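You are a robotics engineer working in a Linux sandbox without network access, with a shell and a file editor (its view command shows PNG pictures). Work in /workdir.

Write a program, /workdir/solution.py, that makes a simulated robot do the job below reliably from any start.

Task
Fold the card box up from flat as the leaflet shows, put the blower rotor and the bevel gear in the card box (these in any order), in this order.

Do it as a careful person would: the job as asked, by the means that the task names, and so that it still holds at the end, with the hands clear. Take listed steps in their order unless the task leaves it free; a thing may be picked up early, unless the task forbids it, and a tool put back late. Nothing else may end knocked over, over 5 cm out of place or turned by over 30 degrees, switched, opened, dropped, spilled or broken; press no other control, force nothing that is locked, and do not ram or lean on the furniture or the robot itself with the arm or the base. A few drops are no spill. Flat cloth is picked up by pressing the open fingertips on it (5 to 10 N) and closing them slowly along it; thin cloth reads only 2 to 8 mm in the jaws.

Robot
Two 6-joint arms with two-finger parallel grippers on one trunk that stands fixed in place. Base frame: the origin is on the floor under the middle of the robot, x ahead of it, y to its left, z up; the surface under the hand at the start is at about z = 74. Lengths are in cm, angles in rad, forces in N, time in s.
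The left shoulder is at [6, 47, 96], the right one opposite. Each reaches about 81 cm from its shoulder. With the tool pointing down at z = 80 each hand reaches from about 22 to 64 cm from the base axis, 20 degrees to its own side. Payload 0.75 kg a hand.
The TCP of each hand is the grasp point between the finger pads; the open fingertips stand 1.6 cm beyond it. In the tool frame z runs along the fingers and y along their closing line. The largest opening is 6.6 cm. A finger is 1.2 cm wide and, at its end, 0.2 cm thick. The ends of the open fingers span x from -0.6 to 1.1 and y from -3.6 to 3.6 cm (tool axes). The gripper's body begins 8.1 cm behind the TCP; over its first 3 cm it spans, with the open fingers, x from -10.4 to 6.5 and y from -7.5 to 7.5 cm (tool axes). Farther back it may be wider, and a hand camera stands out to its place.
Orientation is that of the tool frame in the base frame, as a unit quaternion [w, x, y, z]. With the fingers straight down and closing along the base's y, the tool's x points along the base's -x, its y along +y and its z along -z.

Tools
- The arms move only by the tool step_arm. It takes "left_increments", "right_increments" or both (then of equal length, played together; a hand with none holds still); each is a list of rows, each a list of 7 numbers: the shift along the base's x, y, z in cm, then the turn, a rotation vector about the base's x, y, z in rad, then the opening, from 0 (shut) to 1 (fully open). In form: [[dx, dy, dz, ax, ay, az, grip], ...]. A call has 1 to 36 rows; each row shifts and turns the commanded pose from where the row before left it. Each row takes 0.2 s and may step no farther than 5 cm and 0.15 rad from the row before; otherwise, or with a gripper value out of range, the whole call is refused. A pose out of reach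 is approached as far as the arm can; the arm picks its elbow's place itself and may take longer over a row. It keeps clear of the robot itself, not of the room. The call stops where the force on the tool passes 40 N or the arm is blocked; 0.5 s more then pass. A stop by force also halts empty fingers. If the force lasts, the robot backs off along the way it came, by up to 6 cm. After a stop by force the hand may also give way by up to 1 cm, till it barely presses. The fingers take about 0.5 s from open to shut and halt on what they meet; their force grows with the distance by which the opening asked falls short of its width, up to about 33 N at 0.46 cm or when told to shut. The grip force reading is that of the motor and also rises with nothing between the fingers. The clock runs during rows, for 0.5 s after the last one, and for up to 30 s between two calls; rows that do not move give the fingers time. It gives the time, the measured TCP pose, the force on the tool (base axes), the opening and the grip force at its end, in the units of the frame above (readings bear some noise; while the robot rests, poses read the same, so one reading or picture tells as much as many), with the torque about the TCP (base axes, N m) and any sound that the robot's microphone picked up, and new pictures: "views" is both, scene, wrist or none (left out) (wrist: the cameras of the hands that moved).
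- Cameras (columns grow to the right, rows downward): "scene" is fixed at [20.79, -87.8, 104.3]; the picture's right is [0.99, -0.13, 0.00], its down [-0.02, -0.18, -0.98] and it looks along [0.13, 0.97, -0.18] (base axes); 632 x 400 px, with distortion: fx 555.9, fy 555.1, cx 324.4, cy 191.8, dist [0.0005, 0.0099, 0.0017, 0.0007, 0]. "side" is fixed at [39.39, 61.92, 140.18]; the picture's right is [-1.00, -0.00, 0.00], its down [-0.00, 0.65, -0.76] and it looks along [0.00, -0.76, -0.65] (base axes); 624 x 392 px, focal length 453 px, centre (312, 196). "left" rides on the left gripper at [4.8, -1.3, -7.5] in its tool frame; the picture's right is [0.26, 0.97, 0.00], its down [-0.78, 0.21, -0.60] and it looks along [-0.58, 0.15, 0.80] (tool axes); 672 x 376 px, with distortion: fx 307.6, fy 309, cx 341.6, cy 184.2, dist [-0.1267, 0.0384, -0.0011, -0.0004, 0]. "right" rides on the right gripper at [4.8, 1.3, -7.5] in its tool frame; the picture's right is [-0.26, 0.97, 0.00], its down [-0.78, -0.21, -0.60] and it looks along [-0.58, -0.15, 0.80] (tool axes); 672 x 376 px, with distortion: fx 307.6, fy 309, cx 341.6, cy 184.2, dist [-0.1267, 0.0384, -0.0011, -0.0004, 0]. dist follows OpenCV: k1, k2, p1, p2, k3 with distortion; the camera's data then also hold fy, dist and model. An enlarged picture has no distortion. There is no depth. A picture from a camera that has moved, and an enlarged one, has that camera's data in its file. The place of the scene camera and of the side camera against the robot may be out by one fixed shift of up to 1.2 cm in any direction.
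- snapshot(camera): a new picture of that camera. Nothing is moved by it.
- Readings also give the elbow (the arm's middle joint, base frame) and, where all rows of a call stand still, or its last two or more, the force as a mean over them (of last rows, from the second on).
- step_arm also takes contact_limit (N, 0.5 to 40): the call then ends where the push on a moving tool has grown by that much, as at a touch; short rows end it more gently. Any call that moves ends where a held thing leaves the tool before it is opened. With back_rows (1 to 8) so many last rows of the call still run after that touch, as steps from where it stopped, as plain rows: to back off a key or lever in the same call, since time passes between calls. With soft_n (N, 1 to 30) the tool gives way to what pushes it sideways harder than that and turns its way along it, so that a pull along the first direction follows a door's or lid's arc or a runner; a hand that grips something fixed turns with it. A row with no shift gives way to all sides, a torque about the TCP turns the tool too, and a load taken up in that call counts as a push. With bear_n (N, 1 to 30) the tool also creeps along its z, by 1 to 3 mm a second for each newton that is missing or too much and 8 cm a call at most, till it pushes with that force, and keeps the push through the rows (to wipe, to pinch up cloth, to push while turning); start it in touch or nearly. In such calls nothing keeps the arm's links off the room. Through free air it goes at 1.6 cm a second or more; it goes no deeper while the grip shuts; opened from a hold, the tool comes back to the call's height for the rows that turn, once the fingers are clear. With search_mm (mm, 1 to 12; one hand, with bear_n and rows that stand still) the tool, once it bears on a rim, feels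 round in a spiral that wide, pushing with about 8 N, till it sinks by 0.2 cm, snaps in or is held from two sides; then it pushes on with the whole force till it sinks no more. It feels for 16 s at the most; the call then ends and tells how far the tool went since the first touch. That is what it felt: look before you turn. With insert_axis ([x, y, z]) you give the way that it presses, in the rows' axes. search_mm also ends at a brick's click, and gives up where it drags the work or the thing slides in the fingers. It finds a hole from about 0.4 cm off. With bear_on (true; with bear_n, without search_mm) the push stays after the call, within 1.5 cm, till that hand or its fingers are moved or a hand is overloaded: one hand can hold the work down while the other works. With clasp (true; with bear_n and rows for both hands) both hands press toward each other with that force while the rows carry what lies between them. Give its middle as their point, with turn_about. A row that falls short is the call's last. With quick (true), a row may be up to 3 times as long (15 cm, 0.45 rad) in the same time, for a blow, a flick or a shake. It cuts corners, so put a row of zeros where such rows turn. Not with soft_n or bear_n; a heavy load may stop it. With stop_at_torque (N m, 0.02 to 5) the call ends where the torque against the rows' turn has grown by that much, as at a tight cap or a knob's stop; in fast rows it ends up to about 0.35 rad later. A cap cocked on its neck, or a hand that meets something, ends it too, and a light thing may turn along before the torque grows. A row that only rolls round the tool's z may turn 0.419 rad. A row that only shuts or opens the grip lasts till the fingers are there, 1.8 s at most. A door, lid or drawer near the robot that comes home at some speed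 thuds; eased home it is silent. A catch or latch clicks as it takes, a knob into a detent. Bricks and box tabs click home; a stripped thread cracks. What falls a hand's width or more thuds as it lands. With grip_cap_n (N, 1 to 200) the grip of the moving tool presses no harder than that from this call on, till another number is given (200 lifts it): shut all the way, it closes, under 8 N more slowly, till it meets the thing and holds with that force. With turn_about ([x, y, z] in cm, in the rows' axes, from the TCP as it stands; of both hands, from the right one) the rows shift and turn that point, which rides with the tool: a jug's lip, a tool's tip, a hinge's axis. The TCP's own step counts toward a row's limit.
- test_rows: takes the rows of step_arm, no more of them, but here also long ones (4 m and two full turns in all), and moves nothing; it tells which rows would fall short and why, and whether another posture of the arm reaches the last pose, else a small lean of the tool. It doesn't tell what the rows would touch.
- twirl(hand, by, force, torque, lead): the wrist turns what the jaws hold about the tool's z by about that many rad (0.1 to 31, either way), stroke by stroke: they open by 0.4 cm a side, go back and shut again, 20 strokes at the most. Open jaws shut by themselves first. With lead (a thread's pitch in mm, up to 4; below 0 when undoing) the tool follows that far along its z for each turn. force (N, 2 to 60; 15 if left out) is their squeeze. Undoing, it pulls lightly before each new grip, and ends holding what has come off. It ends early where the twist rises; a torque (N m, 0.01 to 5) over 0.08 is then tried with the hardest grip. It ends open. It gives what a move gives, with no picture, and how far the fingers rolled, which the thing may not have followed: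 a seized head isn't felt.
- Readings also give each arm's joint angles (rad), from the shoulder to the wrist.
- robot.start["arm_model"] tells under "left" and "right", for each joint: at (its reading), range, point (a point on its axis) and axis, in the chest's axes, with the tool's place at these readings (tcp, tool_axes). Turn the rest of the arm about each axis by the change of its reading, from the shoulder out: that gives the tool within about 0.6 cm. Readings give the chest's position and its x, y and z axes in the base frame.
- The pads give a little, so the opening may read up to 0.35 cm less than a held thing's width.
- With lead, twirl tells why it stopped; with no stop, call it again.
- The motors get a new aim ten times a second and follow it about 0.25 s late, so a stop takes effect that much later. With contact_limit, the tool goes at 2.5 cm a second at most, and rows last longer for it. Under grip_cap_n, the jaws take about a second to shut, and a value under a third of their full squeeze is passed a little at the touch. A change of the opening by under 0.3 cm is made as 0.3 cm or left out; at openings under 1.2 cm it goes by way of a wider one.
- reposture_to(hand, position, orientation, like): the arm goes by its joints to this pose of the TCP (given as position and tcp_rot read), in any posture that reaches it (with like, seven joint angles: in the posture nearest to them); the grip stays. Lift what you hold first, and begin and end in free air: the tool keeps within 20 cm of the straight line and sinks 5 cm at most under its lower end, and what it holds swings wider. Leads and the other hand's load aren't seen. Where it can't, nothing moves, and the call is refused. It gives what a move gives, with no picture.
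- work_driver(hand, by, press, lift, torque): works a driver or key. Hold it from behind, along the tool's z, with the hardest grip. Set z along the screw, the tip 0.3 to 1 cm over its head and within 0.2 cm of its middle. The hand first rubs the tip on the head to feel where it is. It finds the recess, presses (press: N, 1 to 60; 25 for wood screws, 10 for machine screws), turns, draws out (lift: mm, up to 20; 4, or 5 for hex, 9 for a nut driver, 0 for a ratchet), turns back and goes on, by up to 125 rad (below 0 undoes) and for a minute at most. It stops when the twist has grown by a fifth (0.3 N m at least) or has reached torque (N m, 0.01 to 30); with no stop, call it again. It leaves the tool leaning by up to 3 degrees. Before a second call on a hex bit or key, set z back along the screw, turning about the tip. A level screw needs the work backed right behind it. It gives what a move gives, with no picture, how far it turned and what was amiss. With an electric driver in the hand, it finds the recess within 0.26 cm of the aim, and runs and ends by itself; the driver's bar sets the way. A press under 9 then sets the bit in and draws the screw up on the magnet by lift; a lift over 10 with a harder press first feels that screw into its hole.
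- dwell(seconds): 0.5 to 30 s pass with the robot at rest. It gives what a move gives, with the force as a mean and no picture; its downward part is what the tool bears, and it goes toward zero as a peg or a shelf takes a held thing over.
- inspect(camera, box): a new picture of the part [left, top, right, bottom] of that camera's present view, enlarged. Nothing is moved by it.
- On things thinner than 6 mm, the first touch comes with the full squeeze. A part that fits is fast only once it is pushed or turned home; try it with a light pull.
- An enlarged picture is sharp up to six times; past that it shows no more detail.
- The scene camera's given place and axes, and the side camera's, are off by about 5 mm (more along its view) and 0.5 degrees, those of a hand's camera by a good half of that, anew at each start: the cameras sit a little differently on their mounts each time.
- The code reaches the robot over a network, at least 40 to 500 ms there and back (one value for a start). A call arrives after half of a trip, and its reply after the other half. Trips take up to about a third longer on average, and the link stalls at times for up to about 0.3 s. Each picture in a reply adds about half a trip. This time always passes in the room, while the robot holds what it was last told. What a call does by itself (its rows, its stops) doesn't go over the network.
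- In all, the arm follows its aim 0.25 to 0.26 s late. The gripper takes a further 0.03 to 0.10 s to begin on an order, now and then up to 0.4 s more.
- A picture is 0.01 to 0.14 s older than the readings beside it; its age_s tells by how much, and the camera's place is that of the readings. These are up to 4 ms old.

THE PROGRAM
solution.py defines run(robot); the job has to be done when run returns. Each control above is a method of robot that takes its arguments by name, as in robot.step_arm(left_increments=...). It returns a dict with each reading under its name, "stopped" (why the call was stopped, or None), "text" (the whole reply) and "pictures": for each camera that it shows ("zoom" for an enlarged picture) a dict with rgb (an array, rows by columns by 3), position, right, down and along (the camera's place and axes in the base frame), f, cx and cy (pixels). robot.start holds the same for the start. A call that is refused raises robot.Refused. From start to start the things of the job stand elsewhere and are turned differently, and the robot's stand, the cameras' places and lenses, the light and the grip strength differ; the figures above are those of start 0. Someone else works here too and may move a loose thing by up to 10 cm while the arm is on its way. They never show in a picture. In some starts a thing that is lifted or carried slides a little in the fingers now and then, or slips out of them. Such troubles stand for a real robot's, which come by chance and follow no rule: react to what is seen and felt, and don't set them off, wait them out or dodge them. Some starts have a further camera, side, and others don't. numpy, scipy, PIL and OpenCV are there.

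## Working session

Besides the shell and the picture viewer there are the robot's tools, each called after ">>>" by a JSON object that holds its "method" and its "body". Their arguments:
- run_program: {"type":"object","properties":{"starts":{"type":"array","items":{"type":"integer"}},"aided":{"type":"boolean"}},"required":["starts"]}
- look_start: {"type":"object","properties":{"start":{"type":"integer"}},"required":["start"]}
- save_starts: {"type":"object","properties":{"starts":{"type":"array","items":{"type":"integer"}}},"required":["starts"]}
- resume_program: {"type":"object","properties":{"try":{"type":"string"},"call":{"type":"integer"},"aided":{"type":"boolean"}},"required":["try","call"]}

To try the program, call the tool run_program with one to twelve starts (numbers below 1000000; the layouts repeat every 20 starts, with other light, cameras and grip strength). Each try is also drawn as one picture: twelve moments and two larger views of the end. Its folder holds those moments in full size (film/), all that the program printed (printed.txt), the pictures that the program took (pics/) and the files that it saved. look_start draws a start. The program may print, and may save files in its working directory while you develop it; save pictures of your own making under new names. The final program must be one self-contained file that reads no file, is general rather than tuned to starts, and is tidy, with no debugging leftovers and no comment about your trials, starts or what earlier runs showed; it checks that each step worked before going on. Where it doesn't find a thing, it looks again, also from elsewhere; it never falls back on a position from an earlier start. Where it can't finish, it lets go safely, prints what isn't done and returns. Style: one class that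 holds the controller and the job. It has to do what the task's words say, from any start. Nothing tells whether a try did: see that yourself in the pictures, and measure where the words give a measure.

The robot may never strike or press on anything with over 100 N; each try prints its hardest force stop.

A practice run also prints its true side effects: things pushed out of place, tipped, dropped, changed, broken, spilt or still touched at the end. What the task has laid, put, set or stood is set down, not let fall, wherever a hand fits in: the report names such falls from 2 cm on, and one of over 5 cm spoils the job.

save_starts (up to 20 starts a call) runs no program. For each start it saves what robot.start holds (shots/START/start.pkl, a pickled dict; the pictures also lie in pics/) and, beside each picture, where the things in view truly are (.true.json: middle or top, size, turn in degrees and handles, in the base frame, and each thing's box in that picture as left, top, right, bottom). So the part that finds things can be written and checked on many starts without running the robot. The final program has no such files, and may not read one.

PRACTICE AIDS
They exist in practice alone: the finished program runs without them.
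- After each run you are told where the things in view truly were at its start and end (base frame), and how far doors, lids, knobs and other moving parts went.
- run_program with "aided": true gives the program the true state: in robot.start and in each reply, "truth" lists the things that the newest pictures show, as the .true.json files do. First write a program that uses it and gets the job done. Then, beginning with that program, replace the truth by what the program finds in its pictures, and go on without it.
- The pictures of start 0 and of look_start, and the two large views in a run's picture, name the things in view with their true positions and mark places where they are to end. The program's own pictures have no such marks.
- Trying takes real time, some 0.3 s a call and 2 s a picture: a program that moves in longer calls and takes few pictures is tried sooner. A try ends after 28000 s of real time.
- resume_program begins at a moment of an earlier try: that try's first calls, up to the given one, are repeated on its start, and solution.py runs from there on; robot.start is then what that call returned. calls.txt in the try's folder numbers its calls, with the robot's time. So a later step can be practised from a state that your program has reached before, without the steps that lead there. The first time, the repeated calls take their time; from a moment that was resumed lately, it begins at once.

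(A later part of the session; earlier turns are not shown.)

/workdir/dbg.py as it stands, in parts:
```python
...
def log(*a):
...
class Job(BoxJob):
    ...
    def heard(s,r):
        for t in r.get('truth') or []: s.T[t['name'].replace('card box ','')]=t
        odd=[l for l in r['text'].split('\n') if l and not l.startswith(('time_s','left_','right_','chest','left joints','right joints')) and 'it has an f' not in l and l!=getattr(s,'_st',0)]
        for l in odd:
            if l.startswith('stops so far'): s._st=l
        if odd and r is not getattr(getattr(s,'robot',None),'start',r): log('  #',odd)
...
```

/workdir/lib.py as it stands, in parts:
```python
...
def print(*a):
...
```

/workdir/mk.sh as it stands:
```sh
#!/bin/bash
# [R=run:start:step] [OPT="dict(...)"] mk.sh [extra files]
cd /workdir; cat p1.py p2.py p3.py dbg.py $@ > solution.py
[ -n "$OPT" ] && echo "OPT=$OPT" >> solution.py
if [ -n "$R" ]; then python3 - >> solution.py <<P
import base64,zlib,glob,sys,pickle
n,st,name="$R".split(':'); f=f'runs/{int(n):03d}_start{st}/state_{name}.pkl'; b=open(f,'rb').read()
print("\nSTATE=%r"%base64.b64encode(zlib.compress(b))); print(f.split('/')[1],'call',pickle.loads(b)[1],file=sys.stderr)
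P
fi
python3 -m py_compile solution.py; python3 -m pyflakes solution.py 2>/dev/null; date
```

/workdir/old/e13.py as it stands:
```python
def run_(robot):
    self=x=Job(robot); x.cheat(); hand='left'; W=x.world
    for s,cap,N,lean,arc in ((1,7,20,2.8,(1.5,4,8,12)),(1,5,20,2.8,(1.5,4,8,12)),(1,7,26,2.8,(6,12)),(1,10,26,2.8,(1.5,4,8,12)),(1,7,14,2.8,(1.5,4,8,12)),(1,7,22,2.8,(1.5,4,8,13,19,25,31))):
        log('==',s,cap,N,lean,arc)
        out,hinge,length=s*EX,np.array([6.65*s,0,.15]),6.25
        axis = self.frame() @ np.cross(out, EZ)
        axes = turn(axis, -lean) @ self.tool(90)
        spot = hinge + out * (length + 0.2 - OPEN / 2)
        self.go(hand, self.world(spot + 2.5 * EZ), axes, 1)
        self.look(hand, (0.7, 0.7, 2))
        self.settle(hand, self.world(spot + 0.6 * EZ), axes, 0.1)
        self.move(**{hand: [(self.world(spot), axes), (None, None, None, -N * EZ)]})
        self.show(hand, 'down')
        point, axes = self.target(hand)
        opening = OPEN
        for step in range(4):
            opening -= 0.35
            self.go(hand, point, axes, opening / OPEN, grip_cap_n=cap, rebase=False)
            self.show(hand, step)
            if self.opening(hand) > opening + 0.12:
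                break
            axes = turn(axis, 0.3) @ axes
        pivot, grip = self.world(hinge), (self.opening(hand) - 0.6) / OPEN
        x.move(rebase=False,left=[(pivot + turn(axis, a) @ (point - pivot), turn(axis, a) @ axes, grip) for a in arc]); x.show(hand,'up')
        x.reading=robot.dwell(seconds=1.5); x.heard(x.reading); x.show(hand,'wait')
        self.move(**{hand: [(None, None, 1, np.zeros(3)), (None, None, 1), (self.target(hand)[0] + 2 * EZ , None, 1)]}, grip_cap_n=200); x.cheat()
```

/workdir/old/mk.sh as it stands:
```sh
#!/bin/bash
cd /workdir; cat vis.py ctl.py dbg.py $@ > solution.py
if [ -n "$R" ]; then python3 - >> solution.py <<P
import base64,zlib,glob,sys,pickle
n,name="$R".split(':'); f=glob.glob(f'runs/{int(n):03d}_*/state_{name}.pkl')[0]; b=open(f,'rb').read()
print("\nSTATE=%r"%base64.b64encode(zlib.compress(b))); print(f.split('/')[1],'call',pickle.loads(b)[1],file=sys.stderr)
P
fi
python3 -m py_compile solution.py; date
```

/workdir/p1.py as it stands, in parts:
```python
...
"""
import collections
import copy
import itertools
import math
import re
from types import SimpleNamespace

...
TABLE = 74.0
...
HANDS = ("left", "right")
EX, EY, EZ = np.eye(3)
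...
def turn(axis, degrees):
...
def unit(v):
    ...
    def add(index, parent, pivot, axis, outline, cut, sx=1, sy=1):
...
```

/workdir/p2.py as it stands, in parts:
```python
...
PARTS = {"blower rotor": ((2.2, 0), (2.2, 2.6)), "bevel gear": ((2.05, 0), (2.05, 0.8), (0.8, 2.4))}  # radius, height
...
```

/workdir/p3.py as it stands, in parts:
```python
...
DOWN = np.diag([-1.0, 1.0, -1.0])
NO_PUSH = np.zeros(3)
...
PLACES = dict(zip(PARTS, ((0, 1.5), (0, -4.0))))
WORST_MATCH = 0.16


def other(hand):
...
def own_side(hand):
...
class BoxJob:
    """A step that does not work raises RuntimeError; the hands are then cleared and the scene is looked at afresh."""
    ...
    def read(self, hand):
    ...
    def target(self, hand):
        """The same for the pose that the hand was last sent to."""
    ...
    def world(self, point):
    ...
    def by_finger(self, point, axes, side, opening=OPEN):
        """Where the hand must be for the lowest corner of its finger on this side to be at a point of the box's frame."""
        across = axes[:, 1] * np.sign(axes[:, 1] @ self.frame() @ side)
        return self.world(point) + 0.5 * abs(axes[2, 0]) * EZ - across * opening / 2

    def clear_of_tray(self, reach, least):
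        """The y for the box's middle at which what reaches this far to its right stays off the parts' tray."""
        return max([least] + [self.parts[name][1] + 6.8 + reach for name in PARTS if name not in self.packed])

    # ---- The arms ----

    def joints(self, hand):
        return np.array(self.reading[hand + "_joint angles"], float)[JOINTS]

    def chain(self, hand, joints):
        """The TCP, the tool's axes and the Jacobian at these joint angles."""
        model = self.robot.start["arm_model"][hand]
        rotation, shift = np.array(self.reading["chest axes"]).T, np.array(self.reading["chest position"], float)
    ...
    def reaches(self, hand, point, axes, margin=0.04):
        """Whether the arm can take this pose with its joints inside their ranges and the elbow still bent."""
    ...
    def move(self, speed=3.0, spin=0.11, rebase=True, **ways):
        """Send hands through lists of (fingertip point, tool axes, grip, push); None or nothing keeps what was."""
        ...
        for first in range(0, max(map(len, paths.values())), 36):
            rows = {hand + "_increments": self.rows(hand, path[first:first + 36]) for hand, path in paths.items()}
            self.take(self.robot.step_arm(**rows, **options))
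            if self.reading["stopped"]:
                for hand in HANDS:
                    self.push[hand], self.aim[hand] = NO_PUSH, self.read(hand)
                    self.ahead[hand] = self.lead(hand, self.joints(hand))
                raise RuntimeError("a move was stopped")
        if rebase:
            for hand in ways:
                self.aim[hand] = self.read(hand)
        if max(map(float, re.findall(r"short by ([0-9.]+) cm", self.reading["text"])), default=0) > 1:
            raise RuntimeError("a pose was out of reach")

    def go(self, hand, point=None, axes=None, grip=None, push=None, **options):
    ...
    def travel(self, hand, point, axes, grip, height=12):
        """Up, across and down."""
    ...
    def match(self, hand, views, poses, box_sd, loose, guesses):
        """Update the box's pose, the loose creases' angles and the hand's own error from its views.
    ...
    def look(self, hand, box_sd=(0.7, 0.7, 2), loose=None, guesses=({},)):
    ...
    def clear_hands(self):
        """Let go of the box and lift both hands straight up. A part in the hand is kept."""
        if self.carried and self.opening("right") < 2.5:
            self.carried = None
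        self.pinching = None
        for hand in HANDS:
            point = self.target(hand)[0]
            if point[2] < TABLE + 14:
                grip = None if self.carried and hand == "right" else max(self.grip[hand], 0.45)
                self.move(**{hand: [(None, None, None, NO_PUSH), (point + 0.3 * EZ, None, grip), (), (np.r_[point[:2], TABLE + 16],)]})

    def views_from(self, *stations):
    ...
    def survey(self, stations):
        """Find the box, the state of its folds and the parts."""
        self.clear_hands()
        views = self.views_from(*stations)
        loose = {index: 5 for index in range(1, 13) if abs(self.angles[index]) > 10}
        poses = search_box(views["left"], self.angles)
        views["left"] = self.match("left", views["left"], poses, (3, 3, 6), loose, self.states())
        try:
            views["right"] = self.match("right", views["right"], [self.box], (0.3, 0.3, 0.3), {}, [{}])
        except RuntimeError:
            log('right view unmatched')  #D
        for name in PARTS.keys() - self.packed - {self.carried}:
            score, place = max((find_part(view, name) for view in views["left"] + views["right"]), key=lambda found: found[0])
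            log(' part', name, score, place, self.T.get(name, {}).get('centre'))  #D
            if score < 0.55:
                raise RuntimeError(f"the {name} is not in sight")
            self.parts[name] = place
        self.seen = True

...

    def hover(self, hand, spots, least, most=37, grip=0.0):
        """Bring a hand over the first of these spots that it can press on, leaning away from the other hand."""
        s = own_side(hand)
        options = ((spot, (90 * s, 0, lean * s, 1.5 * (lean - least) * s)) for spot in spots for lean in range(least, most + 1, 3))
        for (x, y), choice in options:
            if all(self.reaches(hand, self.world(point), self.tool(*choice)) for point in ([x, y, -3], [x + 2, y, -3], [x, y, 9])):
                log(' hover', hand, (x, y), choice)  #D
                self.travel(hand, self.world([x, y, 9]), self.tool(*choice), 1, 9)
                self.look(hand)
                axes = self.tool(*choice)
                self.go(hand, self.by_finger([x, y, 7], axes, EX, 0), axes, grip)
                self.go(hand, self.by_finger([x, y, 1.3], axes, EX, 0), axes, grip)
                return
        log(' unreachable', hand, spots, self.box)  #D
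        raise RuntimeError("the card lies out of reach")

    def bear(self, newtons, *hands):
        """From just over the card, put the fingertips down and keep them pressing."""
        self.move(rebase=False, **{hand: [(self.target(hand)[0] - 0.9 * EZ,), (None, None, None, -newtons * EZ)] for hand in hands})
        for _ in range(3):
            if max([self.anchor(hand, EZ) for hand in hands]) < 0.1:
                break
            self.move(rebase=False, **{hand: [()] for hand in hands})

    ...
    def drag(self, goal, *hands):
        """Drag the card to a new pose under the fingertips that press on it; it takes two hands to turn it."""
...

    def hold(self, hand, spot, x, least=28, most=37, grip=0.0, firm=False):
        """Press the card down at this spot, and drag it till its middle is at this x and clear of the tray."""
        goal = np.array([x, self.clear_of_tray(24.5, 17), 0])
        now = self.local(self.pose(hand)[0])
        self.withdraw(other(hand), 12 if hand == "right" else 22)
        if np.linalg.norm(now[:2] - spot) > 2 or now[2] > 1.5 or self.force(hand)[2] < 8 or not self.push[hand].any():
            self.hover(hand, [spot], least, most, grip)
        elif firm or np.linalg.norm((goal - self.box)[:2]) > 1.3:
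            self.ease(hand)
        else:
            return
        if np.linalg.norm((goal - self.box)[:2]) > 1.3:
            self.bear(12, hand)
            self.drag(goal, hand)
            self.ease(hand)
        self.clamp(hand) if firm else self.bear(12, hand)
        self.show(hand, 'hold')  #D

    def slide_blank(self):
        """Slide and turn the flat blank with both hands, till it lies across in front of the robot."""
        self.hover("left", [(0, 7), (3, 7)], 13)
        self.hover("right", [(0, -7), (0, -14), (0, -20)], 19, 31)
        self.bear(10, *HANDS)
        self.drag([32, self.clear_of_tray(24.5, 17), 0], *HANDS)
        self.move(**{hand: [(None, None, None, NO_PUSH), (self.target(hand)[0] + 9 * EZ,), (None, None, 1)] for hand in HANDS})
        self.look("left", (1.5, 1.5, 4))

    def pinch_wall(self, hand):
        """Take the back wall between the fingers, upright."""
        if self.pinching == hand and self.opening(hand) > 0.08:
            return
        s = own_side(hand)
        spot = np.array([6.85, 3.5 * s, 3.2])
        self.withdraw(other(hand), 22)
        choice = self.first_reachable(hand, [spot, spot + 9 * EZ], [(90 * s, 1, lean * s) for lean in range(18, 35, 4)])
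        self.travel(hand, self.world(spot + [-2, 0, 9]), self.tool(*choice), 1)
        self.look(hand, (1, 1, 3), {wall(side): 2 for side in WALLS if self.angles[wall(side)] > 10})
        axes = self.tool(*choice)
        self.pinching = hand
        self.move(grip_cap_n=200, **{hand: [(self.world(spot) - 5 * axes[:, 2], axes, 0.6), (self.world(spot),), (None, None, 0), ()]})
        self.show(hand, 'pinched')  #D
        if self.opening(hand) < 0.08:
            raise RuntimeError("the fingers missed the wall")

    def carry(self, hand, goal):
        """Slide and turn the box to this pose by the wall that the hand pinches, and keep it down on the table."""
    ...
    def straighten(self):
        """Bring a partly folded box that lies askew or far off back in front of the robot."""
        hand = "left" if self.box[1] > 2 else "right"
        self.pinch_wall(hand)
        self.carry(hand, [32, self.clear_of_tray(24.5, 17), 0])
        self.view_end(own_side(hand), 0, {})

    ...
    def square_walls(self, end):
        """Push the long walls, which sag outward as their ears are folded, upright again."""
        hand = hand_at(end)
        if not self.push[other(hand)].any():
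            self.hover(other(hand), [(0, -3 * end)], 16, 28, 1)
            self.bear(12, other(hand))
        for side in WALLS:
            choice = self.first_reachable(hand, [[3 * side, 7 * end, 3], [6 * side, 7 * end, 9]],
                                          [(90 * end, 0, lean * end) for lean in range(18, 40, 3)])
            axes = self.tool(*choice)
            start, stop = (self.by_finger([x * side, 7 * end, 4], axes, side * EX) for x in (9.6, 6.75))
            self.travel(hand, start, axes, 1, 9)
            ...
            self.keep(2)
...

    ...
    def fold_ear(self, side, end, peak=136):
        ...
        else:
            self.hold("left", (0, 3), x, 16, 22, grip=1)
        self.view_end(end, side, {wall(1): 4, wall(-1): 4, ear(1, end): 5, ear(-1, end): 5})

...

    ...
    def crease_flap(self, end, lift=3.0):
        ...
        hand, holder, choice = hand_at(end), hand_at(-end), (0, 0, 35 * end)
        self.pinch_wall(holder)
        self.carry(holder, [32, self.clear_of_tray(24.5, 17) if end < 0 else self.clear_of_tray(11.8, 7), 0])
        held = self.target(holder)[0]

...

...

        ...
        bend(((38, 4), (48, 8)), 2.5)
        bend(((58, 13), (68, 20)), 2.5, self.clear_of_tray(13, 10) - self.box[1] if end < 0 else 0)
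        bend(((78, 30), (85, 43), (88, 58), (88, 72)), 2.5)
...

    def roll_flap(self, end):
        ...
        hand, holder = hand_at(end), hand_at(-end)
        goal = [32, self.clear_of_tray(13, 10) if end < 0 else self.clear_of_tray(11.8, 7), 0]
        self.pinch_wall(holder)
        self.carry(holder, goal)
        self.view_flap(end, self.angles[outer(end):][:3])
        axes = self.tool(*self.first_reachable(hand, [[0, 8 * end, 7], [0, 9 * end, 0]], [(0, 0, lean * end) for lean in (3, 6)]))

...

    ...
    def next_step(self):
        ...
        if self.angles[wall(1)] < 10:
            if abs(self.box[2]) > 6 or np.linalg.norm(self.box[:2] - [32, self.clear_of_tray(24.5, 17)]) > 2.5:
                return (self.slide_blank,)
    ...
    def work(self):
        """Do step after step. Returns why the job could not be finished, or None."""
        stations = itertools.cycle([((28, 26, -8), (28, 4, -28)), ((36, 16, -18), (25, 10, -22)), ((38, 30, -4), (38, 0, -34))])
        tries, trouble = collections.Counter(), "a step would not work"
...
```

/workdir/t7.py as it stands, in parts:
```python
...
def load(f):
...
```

```bash
cd /workdir; python3 - <<'P'
import re
s=open('p3.py').read()
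def rep(a,b,n=1):
    global s
    assert s.count(a)>=1,a
    if n==1: assert s.count(a)==1,(s.count(a),a)
    s=s.replace(a,b)
rep('''        if rebase:
            for hand in ways:
                self.aim[hand] = self.read(hand)
        if max(map(float, re.findall(r"short by ([0-9.]+) cm", self.reading["text"])), default=0) > 1:
            raise RuntimeError("a pose was out of reach")
''','''        miss = max(np.linalg.norm(self.aim[hand][0] - self.read(hand)[0]) for hand in ways)
        if rebase:
            self.aim.update({hand: self.read(hand) for hand in ways})
        if miss > 1.5 and "short by" in self.reading["text"]:
            raise RuntimeError("a pose was out of reach")
''')
rep('''        """Let go of the box and lift both hands straight up. A part in the hand is kept."""''','''        """Let go of the box and draw both hands back. A part in the hand is kept."""''')
rep('''            point = self.target(hand)[0]
            if point[2] < TABLE + 14:
                grip = None if self.carried and hand == "right" else max(self.grip[hand], 0.45)
                self.move(**{hand: [(None, None, None, NO_PUSH), (point + 0.3 * EZ, None, grip), (), (np.r_[point[:2], TABLE + 16],)]})
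''','''            point, axes = self.target(hand)
            if point[2] < TABLE + 14:
                grip = None if self.carried and hand == "right" else max(self.grip[hand], 0.45)
                high = point + (TABLE + 16 - point[2]) * unit(EZ - axes[:, 2])
                self.move(**{hand: [(None, None, None, NO_PUSH), (point + 0.3 * EZ, None, grip), (), (high,)]})
''')
rep('''        try:
            views["right"] = self.match("right", views["right"], [self.box], (0.3, 0.3, 0.3), {}, [{}])
        except RuntimeError:
            log('right view unmatched')  #D
''','''        with contextlib.suppress(RuntimeError):
            views["right"] = self.match("right", views["right"], [self.box], (0.3, 0.3, 0.3), {}, [{}])
''')
a=s.index('    def hover('); b=s.index('    def bear(')
s=s[:a]+'''    def pressing_spot(self, hand, spots, least, goal):
        """The first of these spots, and a lean away from the other hand, with which a hand can press now and at the goal."""
        s = own_side(hand)
        for (x, y), more in itertools.product(spots, range(0, 38 - least, 3)):
            axes = turn(EZ, 2 * more * s) @ turn(EX, -(least + more) * s) @ turn(EZ, (90 - 2 * more) * s) @ DOWN
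            places = self.world([x, y, 0]), turn(EZ, goal[2]) @ [x, y, 0] + [*goal[:2], TABLE]
            if places[0][0] > NEAREST and all(self.reaches(hand, place + d, axes) for place in places for d in (EX - 3 * EZ, 7 * EZ)):
                log(' hover', hand, (x, y), least + more)  #D
                return x, y, axes
        log(' unreachable', hand, spots, self.box)  #D
        raise RuntimeError("the card lies out of reach")

    def hover(self, hand, x, y, axes, grip=0.0):
        """Bring a hand to just over a spot on the card."""
        self.travel(hand, self.world([x, y, 0]) - 10 * axes[:, 2], axes, 1, 9)
        self.look(hand)
        self.move(**{hand: [(self.by_finger([x, y, 7], axes, EX, 0), axes, grip)]})
        self.go(hand, self.by_finger([x, y, 1.3], axes, EX, 0))

'''+s[b:]
rep('''    def hold(self, hand, spot, x, least=28, most=37, grip=0.0, firm=False):''','''    def hold(self, hand, spot, x, least=28, grip=0.0, firm=False):''')
rep('''            self.hover(hand, [spot], least, most, grip)''','''            self.hover(hand, *self.pressing_spot(hand, [spot], least, goal), grip)''')
a=s.index('        self.hover("left", [(0, 7), (3, 7)], 13)'); b=s.index('    def pinch_wall(')
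s=s[:a]+'''        goal = [32, self.clear_of_tray(24.5, 17), 0]
        spots = {"left": [(x, y) for y in (14, 20, 8) for x in (0, 5, -5)] + [(11, 8)],
                 "right": [(x, y) for y in (-14, -20, -8) for x in (0, 5, -5)] + [(11, -8)]}
        for hand, spot in [(hand, self.pressing_spot(hand, spots[hand], 13, goal)) for hand in HANDS]:
            self.hover(hand, *spot)
        self.bear(10, *HANDS)
        self.drag(goal, *HANDS)
        self.seen = False

'''+s[b:]
rep('''            self.hover(other(hand), [(0, -3 * end)], 16, 28, 1)''','''            self.hover(other(hand), *self.pressing_spot(other(hand), [(0, -3 * end)], 16, self.box), 1)''')
rep('''self.hold("left", (0, 3), x, 16, 22, grip=1)''','''self.hold("left", (0, 3), x, 16, grip=1)''')
rep('''WORST_MATCH = 0.16
''','''WORST_MATCH = 0.16
NEAREST = 27.5  # the least x for a pressing hand, for the trunk's sake
''')
rep('''((38, 30, -4), (38, 0, -34))''','''((32, 32, -2), (32, 0, -34))''')
open('p3.py','w').write(s)
s=open('p1.py').read()
rep('import collections\n','import collections\nimport contextlib\n'); rep('import re\n','')
open('p1.py','w').write(s)
s=open('dbg.py').read()
rep("if l and not l.startswith(('time_s',","if l and not l.startswith(('taken','time_s',")
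open('dbg.py','w').write(s)
P
ls shots | tr '\n' ' '; cat > t11.py <<'P'
import pickle,json,numpy as np,types,sys
src=''.join(open(f).read() for f in('p1.py','p2.py','p3.py'))
G={'log':lambda *a:None}; exec(src,G); globals().update(G)
np.set_printoptions(precision=1,suppress=True,linewidth=200,legacy='1.25')
for n in range(20):
    st=pickle.load(open(f'shots/{n}/start.pkl','rb'))
    T={}
    import glob
    for f in glob.glob(f'shots/{n}/pics/*.true.json'):
        j=json.load(open(f)); j=j if isinstance(j,list) else j.get('things',j)
        for t in j: T[t['name']]=t
    x=BoxJob(types.SimpleNamespace(start=st)); b=T['card box']; x.box=np.array([*b['centre'][:2],b['yaw']+90]); x.parts={k:np.array(T[k]['centre']) for k in PARTS if k in T}
    if len(x.parts)<2: print(n,'parts missing'); x.parts={k:np.array([30,-30,74]) for k in PARTS}
    cy=x.clear_of_tray(24.5,17); goal=[32,cy,0]; out=[]
    def ps(h,spots,least,goal):
        try:
            a,b,ax=x.pressing_spot(h,spots,least,goal); return (a,b,round(math.degrees(math.acos(-ax[2,2]))))
        except RuntimeError: return None
    out+=[ps('left',[(x_, y) for y in (14, 20, 8) for x_ in (0, 5, -5)] + [(11, 8)],13,goal),ps('right',[(x_, y) for y in (-14, -20, -8) for x_ in (0, 5, -5)] + [(11, -8)],13,goal)]
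    b0=x.box.copy()
    for (sp,x0,x1) in (((.5,-13.5),32,32),((-1.2,-9.2),32,32),((-.5,-13.5),32,37.5),((1.2,-9.2),37.5,37.5)):
        x.box=np.array([x0,cy,0]); out.append(ps('right',[sp],28,[x1,cy,0]))
    print(n,b0,round(cy,1),out)
for stn in [((28, 26, -8), (28, 4, -28)), ((36, 16, -18), (25, 10, -22)), ((32, 32, -2), (32, 0, -34))]:
    print([x.reaches(h,np.array([s[0],y,100.]),turn(EY,20)@DOWN) for s in stn for h,y in zip(HANDS,s[1:])])
P
python3 t11.py
```

```text
0 1 10 11 12 13 14 15 16 17 18 19 2 3 4 5 6 7 8 9 0 [35.4  0.5 36. ] 17 [(5, 14, 13), (0, -14, 13), (0.5, -13.5, 28), (-1.2, -9.2, 28), (-0.5, -13.5, 28), (1.2, -9.2, 28)]
1 [ 38.7  23.  -11. ] 23.6 [(0, 14, 13), (0, -14, 19), (0.5, -13.5, 28), (-1.2, -9.2, 28), (-0.5, -13.5, 28), None]
2 [ 41.   17.5 -20. ] 19.5 [(0, 14, 13), (0, -14, 13), (0.5, -13.5, 28), (-1.2, -9.2, 28), (-0.5, -13.5, 28), (1.2, -9.2, 31)]
3 [26.  19.8 24. ] 19.1 [(11, 8, 13), (0, -14, 13), (0.5, -13.5, 28), (-1.2, -9.2, 28), (-0.5, -13.5, 28), (1.2, -9.2, 28)]
4 [ 30.8  16.9 -13. ] 17 [(0, 14, 13), (0, -14, 13), (0.5, -13.5, 28), (-1.2, -9.2, 28), (-0.5, -13.5, 28), (1.2, -9.2, 28)]
5 [42.6 13.8 26. ] 17 [(0, 14, 13), (0, -14, 22), (0.5, -13.5, 28), (-1.2, -9.2, 28), (-0.5, -13.5, 28), (1.2, -9.2, 28)]
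6 [42.   9.5 -3. ] 17 [(0, 14, 13), (0, -14, 13), (0.5, -13.5, 28), (-1.2, -9.2, 28), (-0.5, -13.5, 28), (1.2, -9.2, 28)]
7 [40.1  1.  -8. ] 17 [(0, 14, 13), (0, -14, 13), (0.5, -13.5, 28), (-1.2, -9.2, 28), (-0.5, -13.5, 28), (1.2, -9.2, 28)]
8 [ 28.    8.8 -17. ] 17 [(0, 14, 13), (5, -14, 13), (0.5, -13.5, 28), (-1.2, -9.2, 28), (-0.5, -13.5, 28), (1.2, -9.2, 28)]
9 [34.  18.8 23. ] 17 [(0, 14, 13), (0, -14, 16), (0.5, -13.5, 28), (-1.2, -9.2, 28), (-0.5, -13.5, 28), (1.2, -9.2, 28)]
10 [35.  14.2  0. ] 17 [(0, 14, 13), (0, -14, 13), (0.5, -13.5, 28), (-1.2, -9.2, 28), (-0.5, -13.5, 28), (1.2, -9.2, 28)]
11 [ 40.7   1.1 -12. ] 17 [(0, 14, 13), (0, -14, 13), (0.5, -13.5, 28), (-1.2, -9.2, 28), (-0.5, -13.5, 28), (1.2, -9.2, 28)]
12 [ 31.8  13.2 -13. ] 17 [(0, 14, 13), (0, -14, 13), (0.5, -13.5, 28), (-1.2, -9.2, 28), (-0.5, -13.5, 28), (1.2, -9.2, 28)]
13 [35.3 26.6 24. ] 24.7 [(0, 14, 13), (-5, -14, 25), (0.5, -13.5, 28), (-1.2, -9.2, 31), (-0.5, -13.5, 28), None]
14 [33.5 25.  -2. ] 21.7 [(0, 14, 13), (0, -14, 19), (0.5, -13.5, 28), (-1.2, -9.2, 28), (-0.5, -13.5, 28), (1.2, -9.2, 34)]
15 [29.7 26.9 -3. ] 19.6 [(0, 14, 13), (0, -14, 19), (0.5, -13.5, 28), (-1.2, -9.2, 28), (-0.5, -13.5, 28), (1.2, -9.2, 31)]
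16 [32.5 16.1  8. ] 17 [(0, 14, 13), (0, -14, 13), (0.5, -13.5, 28), (-1.2, -9.2, 28), (-0.5, -13.5, 28), (1.2, -9.2, 28)]
17 [42.1 -2.4  7. ] 17 [(0, 14, 13), (0, -14, 13), (0.5, -13.5, 28), (-1.2, -9.2, 28), (-0.5, -13.5, 28), (1.2, -9.2, 28)]
18 [36.   7.2 31. ] 17 [(0, 14, 13), (0, -14, 13), (0.5, -13.5, 28), (-1.2, -9.2, 28), (-0.5, -13.5, 28), (1.2, -9.2, 28)]
19 [37.6 17.2 23. ] 17 [(0, 14, 13), (0, -14, 19), (0.5, -13.5, 28), (-1.2, -9.2, 28), (-0.5, -13.5, 28), (1.2, -9.2, 28)]
[True, True, True, True]
[True, True, True, True]
[True, False, False, True]
```

```bash
cd /workdir; cat > /tmp/a.py <<'P'
import json,glob,numpy as np
np.set_printoptions(precision=1,suppress=True,linewidth=200,legacy='1.25')
for n in range(20):
    T={}
    for f in glob.glob(f'shots/{n}/pics/*.true.json'):
        j=json.load(open(f)); j=j if isinstance(j,list) else j.get('things',j)
        for t in j: T[t['name']]=t
    if n==0: print([k for k in T if 'card box' not in k])
    a,b=np.array(T['blower rotor']['centre'][:2]),np.array(T['bevel gear']['centre'][:2])
    u=(a-b)/np.linalg.norm(a-b); v=np.array([-u[1],u[0]]); m=(a+b)/2
    C=np.array([m+9*i*u+4.5*j*v for i in(-1,1) for j in(-1,1)]); k=C[:,1].argmax()
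    tr=[ (k_,t['centre'],t.get('yaw')) for k_,t in T.items() if 'tray' in k_]
    print(n,a,b,'d %.1f'%np.linalg.norm(a-b),'top corner',C[k],'over part %.1f'%(C[k,1]-max(a[1],b[1])),tr)
P
python3 /tmp/a.py
```

```text
['blower rotor', 'bevel gear', 'order tray', 'folded teal t-shirt']
0 [ 32.  -25.2] [ 39.9 -26.9] d 8.1 top corner [ 28.1 -19.8] over part 5.4 [('order tray', [35.9, -26.0, 74.6], -102.0)]
1 [25.9 -7.7] [ 30.  -14.5] d 7.9 top corner [27.2 -1.1] over part 6.6 [('order tray', [28.0, -11.1, 74.6], -149.0)]
2 [ 34.1 -12.5] [ 42.1 -11.8] d 8.0 top corner [46.7 -6.9] over part 4.9 [('order tray', [38.1, -12.2, 74.6], -86.0)]
3 [ 25.2 -20.2] [ 25.6 -12.2] d 8.0 top corner [21.4 -7. ] over part 5.2 [('order tray', [25.4, -16.2, 74.6], -3.0)]
4 [ 26.4 -15.2] [ 34.2 -17.4] d 8.1 top corner [22.9 -9.5] over part 5.7 []
5 [ 39.5 -24.9] [ 47.4 -23.4] d 8.0 top corner [ 51.5 -18.1] over part 5.3 [('order tray', [43.5, -24.1, 74.6], -79.0)]
6 [ 34.2 -25.7] [ 38.4 -32.5] d 8.0 top corner [ 35.4 -19.1] over part 6.6 [('order tray', [36.3, -29.1, 74.6], -148.0)]
7 [ 27.1 -32.9] [ 34.3 -29.4] d 8.0 top corner [ 36.8 -23.2] over part 6.2 [('order tray', [30.7, -31.2, 74.6], -64.0)]
8 [ 26.7 -22.7] [ 34.6 -23.7] d 8.0 top corner [ 22.3 -17.6] over part 5.1 [('order tray', [30.7, -23.2, 74.6], -97.0)]
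9 [ 38.  -21.7] [ 45.4 -18.6] d 8.0 top corner [ 48.3 -12.5] over part 6.1 [('order tray', [41.7, -20.1, 74.6], -68.0)]
10 [ 31.6 -16.5] [ 39.  -19.6] d 8.0 top corner [ 28.7 -10.4] over part 6.1 [('order tray', [35.3, -18.0, 74.6], -112.0)]
11 [ 32.9 -31.3] [ 34.7 -39.1] d 8.0 top corner [ 36.2 -25.4] over part 5.9 [('order tray', [33.8, -35.2, 74.6], -168.0)]
12 [ 23.5 -17.2] [ 31.1 -19.5] d 7.9 top corner [ 20.  -11.4] over part 5.8 [('order tray', [27.3, -18.4, 74.6], -107.0)]
13 [22.  -6.6] [29.9 -7.9] d 8.0 top corner [17.8 -1.3] over part 5.3 [('order tray', [25.9, -7.2, 74.6], -100.0)]
14 [22.4 -9.6] [ 22.2 -17.6] d 8.0 top corner [18.  -4.5] over part 5.1 [('order tray', [22.3, -13.6, 74.6], 179.0)]
15 [ 27.6 -15.2] [ 34.8 -11.7] d 8.0 top corner [37.3 -5.5] over part 6.2 [('order tray', [31.2, -13.5, 74.6], -64.0)]
16 [ 33.3 -22.5] [ 31.7 -14.7] d 8.0 top corner [35.1 -8.9] over part 5.8 [('order tray', [32.5, -18.6, 74.6], 11.0)]
17 [ 34.5 -32.3] [ 28.9 -26.6] d 8.0 top corner [ 28.6 -19.9] over part 6.7 [('order tray', [31.7, -29.4, 74.6], 45.0)]
18 [ 32.6 -25.8] [ 40.5 -24.3] d 8.0 top corner [ 44.6 -19. ] over part 5.3 [('order tray', [36.5, -25.1, 74.6], -79.0)]
19 [ 35.7 -15. ] [ 43.7 -15.3] d 8.0 top corner [ 30.9 -10.3] over part 4.7 [('order tray', [39.7, -15.2, 74.6], -92.0)]
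```

```bash
cd /workdir; python3 - <<'P'
s=open('p3.py').read()
def rep(a,b,n=1):
    global s
    assert s.count(a)==n,(s.count(a),a)
    s=s.replace(a,b)
a=s.index('    def clear_of_tray('); b=s.index('    # ---- The arms')
s=s[:a]+'''    def station(self, x=32, reach=25, least=17):
        """A pose for the box at this x, so far left that a flap which reaches this far stays off the tray round the parts."""
        a, b = self.parts.values()
        along = unit(a - b)
        tray = np.vstack([np.linspace(a + 5 * along, b - 5 * along, 19) + s * np.cross(along, EZ) for s in (-4.5, 0, 4.5)])
        return np.array([x, max([least] + [y + reach for y in tray[abs(tray[:, 0] - x) < 8.3, 1]]), 0.0])

    def flap_station(self, end):
        return self.station(32, 13.5, 10) if end < 0 else self.station(32, 12.3, 7)

'''+s[b:]
rep('goal = np.array([x, self.clear_of_tray(24.5, 17), 0])','goal = self.station(x)')
rep('goal = [32, self.clear_of_tray(24.5, 17), 0]','goal = self.station()')
rep('self.carry(hand, [32, self.clear_of_tray(24.5, 17), 0])','self.carry(hand, self.station())')
rep('self.carry(holder, [32, self.clear_of_tray(24.5, 17) if end < 0 else self.clear_of_tray(11.8, 7), 0])','self.carry(holder, self.station() if end < 0 else self.flap_station(end))')
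rep('self.clear_of_tray(13, 10) - self.box[1] if end < 0 else 0','self.flap_station(end)[1] - self.box[1]')
rep('''        goal = [32, self.clear_of_tray(13, 10) if end < 0 else self.clear_of_tray(11.8, 7), 0]
        self.pinch_wall(holder)
        self.carry(holder, goal)
''','''        self.pinch_wall(holder)
        self.carry(holder, self.flap_station(end))
''')
rep('np.linalg.norm(self.box[:2] - [32, self.clear_of_tray(24.5, 17)]) > 2.5','np.linalg.norm((self.box - self.station())[:2]) > 3')
rep('self.pressing_spot(hand, [spot], least, goal), grip)','self.pressing_spot(hand, [spot, np.add(spot, (0, 0.9 * own_side(hand)))], least, goal), grip)')
open('p3.py','w').write(s)
s=open('t11.py').read()
rep("cy=x.clear_of_tray(24.5,17); goal=[32,cy,0]","goal=x.station(); cy=goal[1]")
rep("x.box=np.array([x0,cy,0]); out.append(ps('right',[sp],28,[x1,cy,0]))","x.box=x.station(x0); out.append(ps('right',[sp,(sp[0],round(sp[1]-.9,1))],28,x.station(x1)))")
rep("print(n,b0,round(cy,1),out)","print(n,b0,round(cy,1),x.station(37.5)[1].round(1),x.flap_station(-1)[1].round(1),x.flap_station(1)[1].round(1),out)")
rep("((32, 32, -2), (32, 0, -34))","((30, 32, -6), (30, 8, -34))")
open('t11.py','w').write(s)
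P
grep -n clear_of_tray p3.py; python3 t11.py
```

```text
0 [35.4  0.5 36. ] 17.0 17.0 10.0 7.0 [(5, 14, 13), (0, -14, 13), (0.5, -13.5, 28), (-1.2, -9.2, 28), (-0.5, -13.5, 28), (1.2, -9.2, 28)]
1 [ 38.7  23.  -11. ] 23.9 20.5 12.4 11.2 [(0, 14, 13), (0, -14, 19), (0.5, -13.5, 28), (-1.2, -9.2, 28), (-0.5, -13.5, 28), (1.2, -9.2, 31)]
2 [ 41.   17.5 -20. ] 17.5 18.0 10.0 7.0 [(0, 14, 13), (0, -14, 13), (0.5, -13.5, 28), (-1.2, -9.2, 28), (-0.5, -13.5, 28), (1.2, -9.2, 28)]
3 [26.  19.8 24. ] 17.8 17.6 10.0 7.0 [(11, 8, 13), (0, -14, 13), (0.5, -13.5, 28), (-1.2, -9.2, 28), (-0.5, -13.5, 28), (1.2, -9.2, 28)]
4 [ 30.8  16.9 -13. ] 17.0 17.0 10.0 7.0 [(0, 14, 13), (0, -14, 13), (0.5, -13.5, 28), (-1.2, -9.2, 28), (-0.5, -13.5, 28), (1.2, -9.2, 28)]
5 [42.6 13.8 26. ] 17.0 17.0 10.0 7.0 [(0, 14, 13), (0, -14, 22), (0.5, -13.5, 28), (-1.2, -9.2, 28), (-0.5, -13.5, 28), (1.2, -9.2, 28)]
6 [42.   9.5 -3. ] 17.0 17.0 10.0 7.0 [(0, 14, 13), (0, -14, 13), (0.5, -13.5, 28), (-1.2, -9.2, 28), (-0.5, -13.5, 28), (1.2, -9.2, 28)]
7 [40.1  1.  -8. ] 17.0 17.0 10.0 7.0 [(0, 14, 13), (0, -14, 13), (0.5, -13.5, 28), (-1.2, -9.2, 28), (-0.5, -13.5, 28), (1.2, -9.2, 28)]
8 [ 28.    8.8 -17. ] 17.0 17.0 10.0 7.0 [(0, 14, 13), (5, -14, 13), (0.5, -13.5, 28), (-1.2, -9.2, 28), (-0.5, -13.5, 28), (1.2, -9.2, 28)]
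9 [34.  18.8 23. ] 17.0 17.0 10.0 7.0 [(0, 14, 13), (0, -14, 16), (0.5, -13.5, 28), (-1.2, -9.2, 28), (-0.5, -13.5, 28), (1.2, -9.2, 28)]
10 [35.  14.2  0. ] 17.0 17.0 10.0 7.0 [(0, 14, 13), (0, -14, 13), (0.5, -13.5, 28), (-1.2, -9.2, 28), (-0.5, -13.5, 28), (1.2, -9.2, 28)]
11 [ 40.7   1.1 -12. ] 17.0 17.0 10.0 7.0 [(0, 14, 13), (0, -14, 13), (0.5, -13.5, 28), (-1.2, -9.2, 28), (-0.5, -13.5, 28), (1.2, -9.2, 28)]
12 [ 31.8  13.2 -13. ] 17.0 17.0 10.0 7.0 [(0, 14, 13), (0, -14, 13), (0.5, -13.5, 28), (-1.2, -9.2, 28), (-0.5, -13.5, 28), (1.2, -9.2, 28)]
13 [35.3 26.6 24. ] 22.7 21.7 11.2 10.0 [(0, 14, 13), (-5, -14, 25), (0.5, -13.5, 28), (-1.2, -9.2, 28), (-0.5, -13.5, 28), (1.2, -9.2, 34)]
14 [33.5 25.  -2. ] 20.3 17.0 10.0 7.6 [(0, 14, 13), (0, -14, 19), (0.5, -13.5, 28), (-1.2, -9.2, 28), (-0.5, -13.5, 28), (1.2, -9.2, 28)]
15 [29.7 26.9 -3. ] 19.5 19.5 10.0 7.0 [(0, 14, 13), (0, -14, 19), (0.5, -13.5, 28), (-1.2, -9.2, 28), (-0.5, -13.5, 28), (1.2, -9.2, 31)]
16 [32.5 16.1  8. ] 17.0 17.0 10.0 7.0 [(0, 14, 13), (0, -14, 13), (0.5, -13.5, 28), (-1.2, -9.2, 28), (-0.5, -13.5, 28), (1.2, -9.2, 28)]
17 [42.1 -2.4  7. ] 17.0 17.0 10.0 7.0 [(0, 14, 13), (0, -14, 13), (0.5, -13.5, 28), (-1.2, -9.2, 28), (-0.5, -13.5, 28), (1.2, -9.2, 28)]
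18 [36.   7.2 31. ] 17.0 17.0 10.0 7.0 [(0, 14, 13), (0, -14, 13), (0.5, -13.5, 28), (-1.2, -9.2, 28), (-0.5, -13.5, 28), (1.2, -9.2, 28)]
19 [37.6 17.2 23. ] 17.0 17.0 10.0 7.0 [(0, 14, 13), (0, -14, 19), (0.5, -13.5, 28), (-1.2, -9.2, 28), (-0.5, -13.5, 28), (1.2, -9.2, 28)]
[True, True, True, True]
[True, True, True, True]
[True, True, True, True]
```

```bash
cd /workdir; sed -i 's/((32, 32, -2), (32, 0, -34))/((30, 32, -6), (30, 8, -34))/' p3.py; OPT="dict(until='fold_ear',maxfail=3,maxrep=3,tmax=400)" ./mk.sh
```

```text
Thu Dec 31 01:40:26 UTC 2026
```

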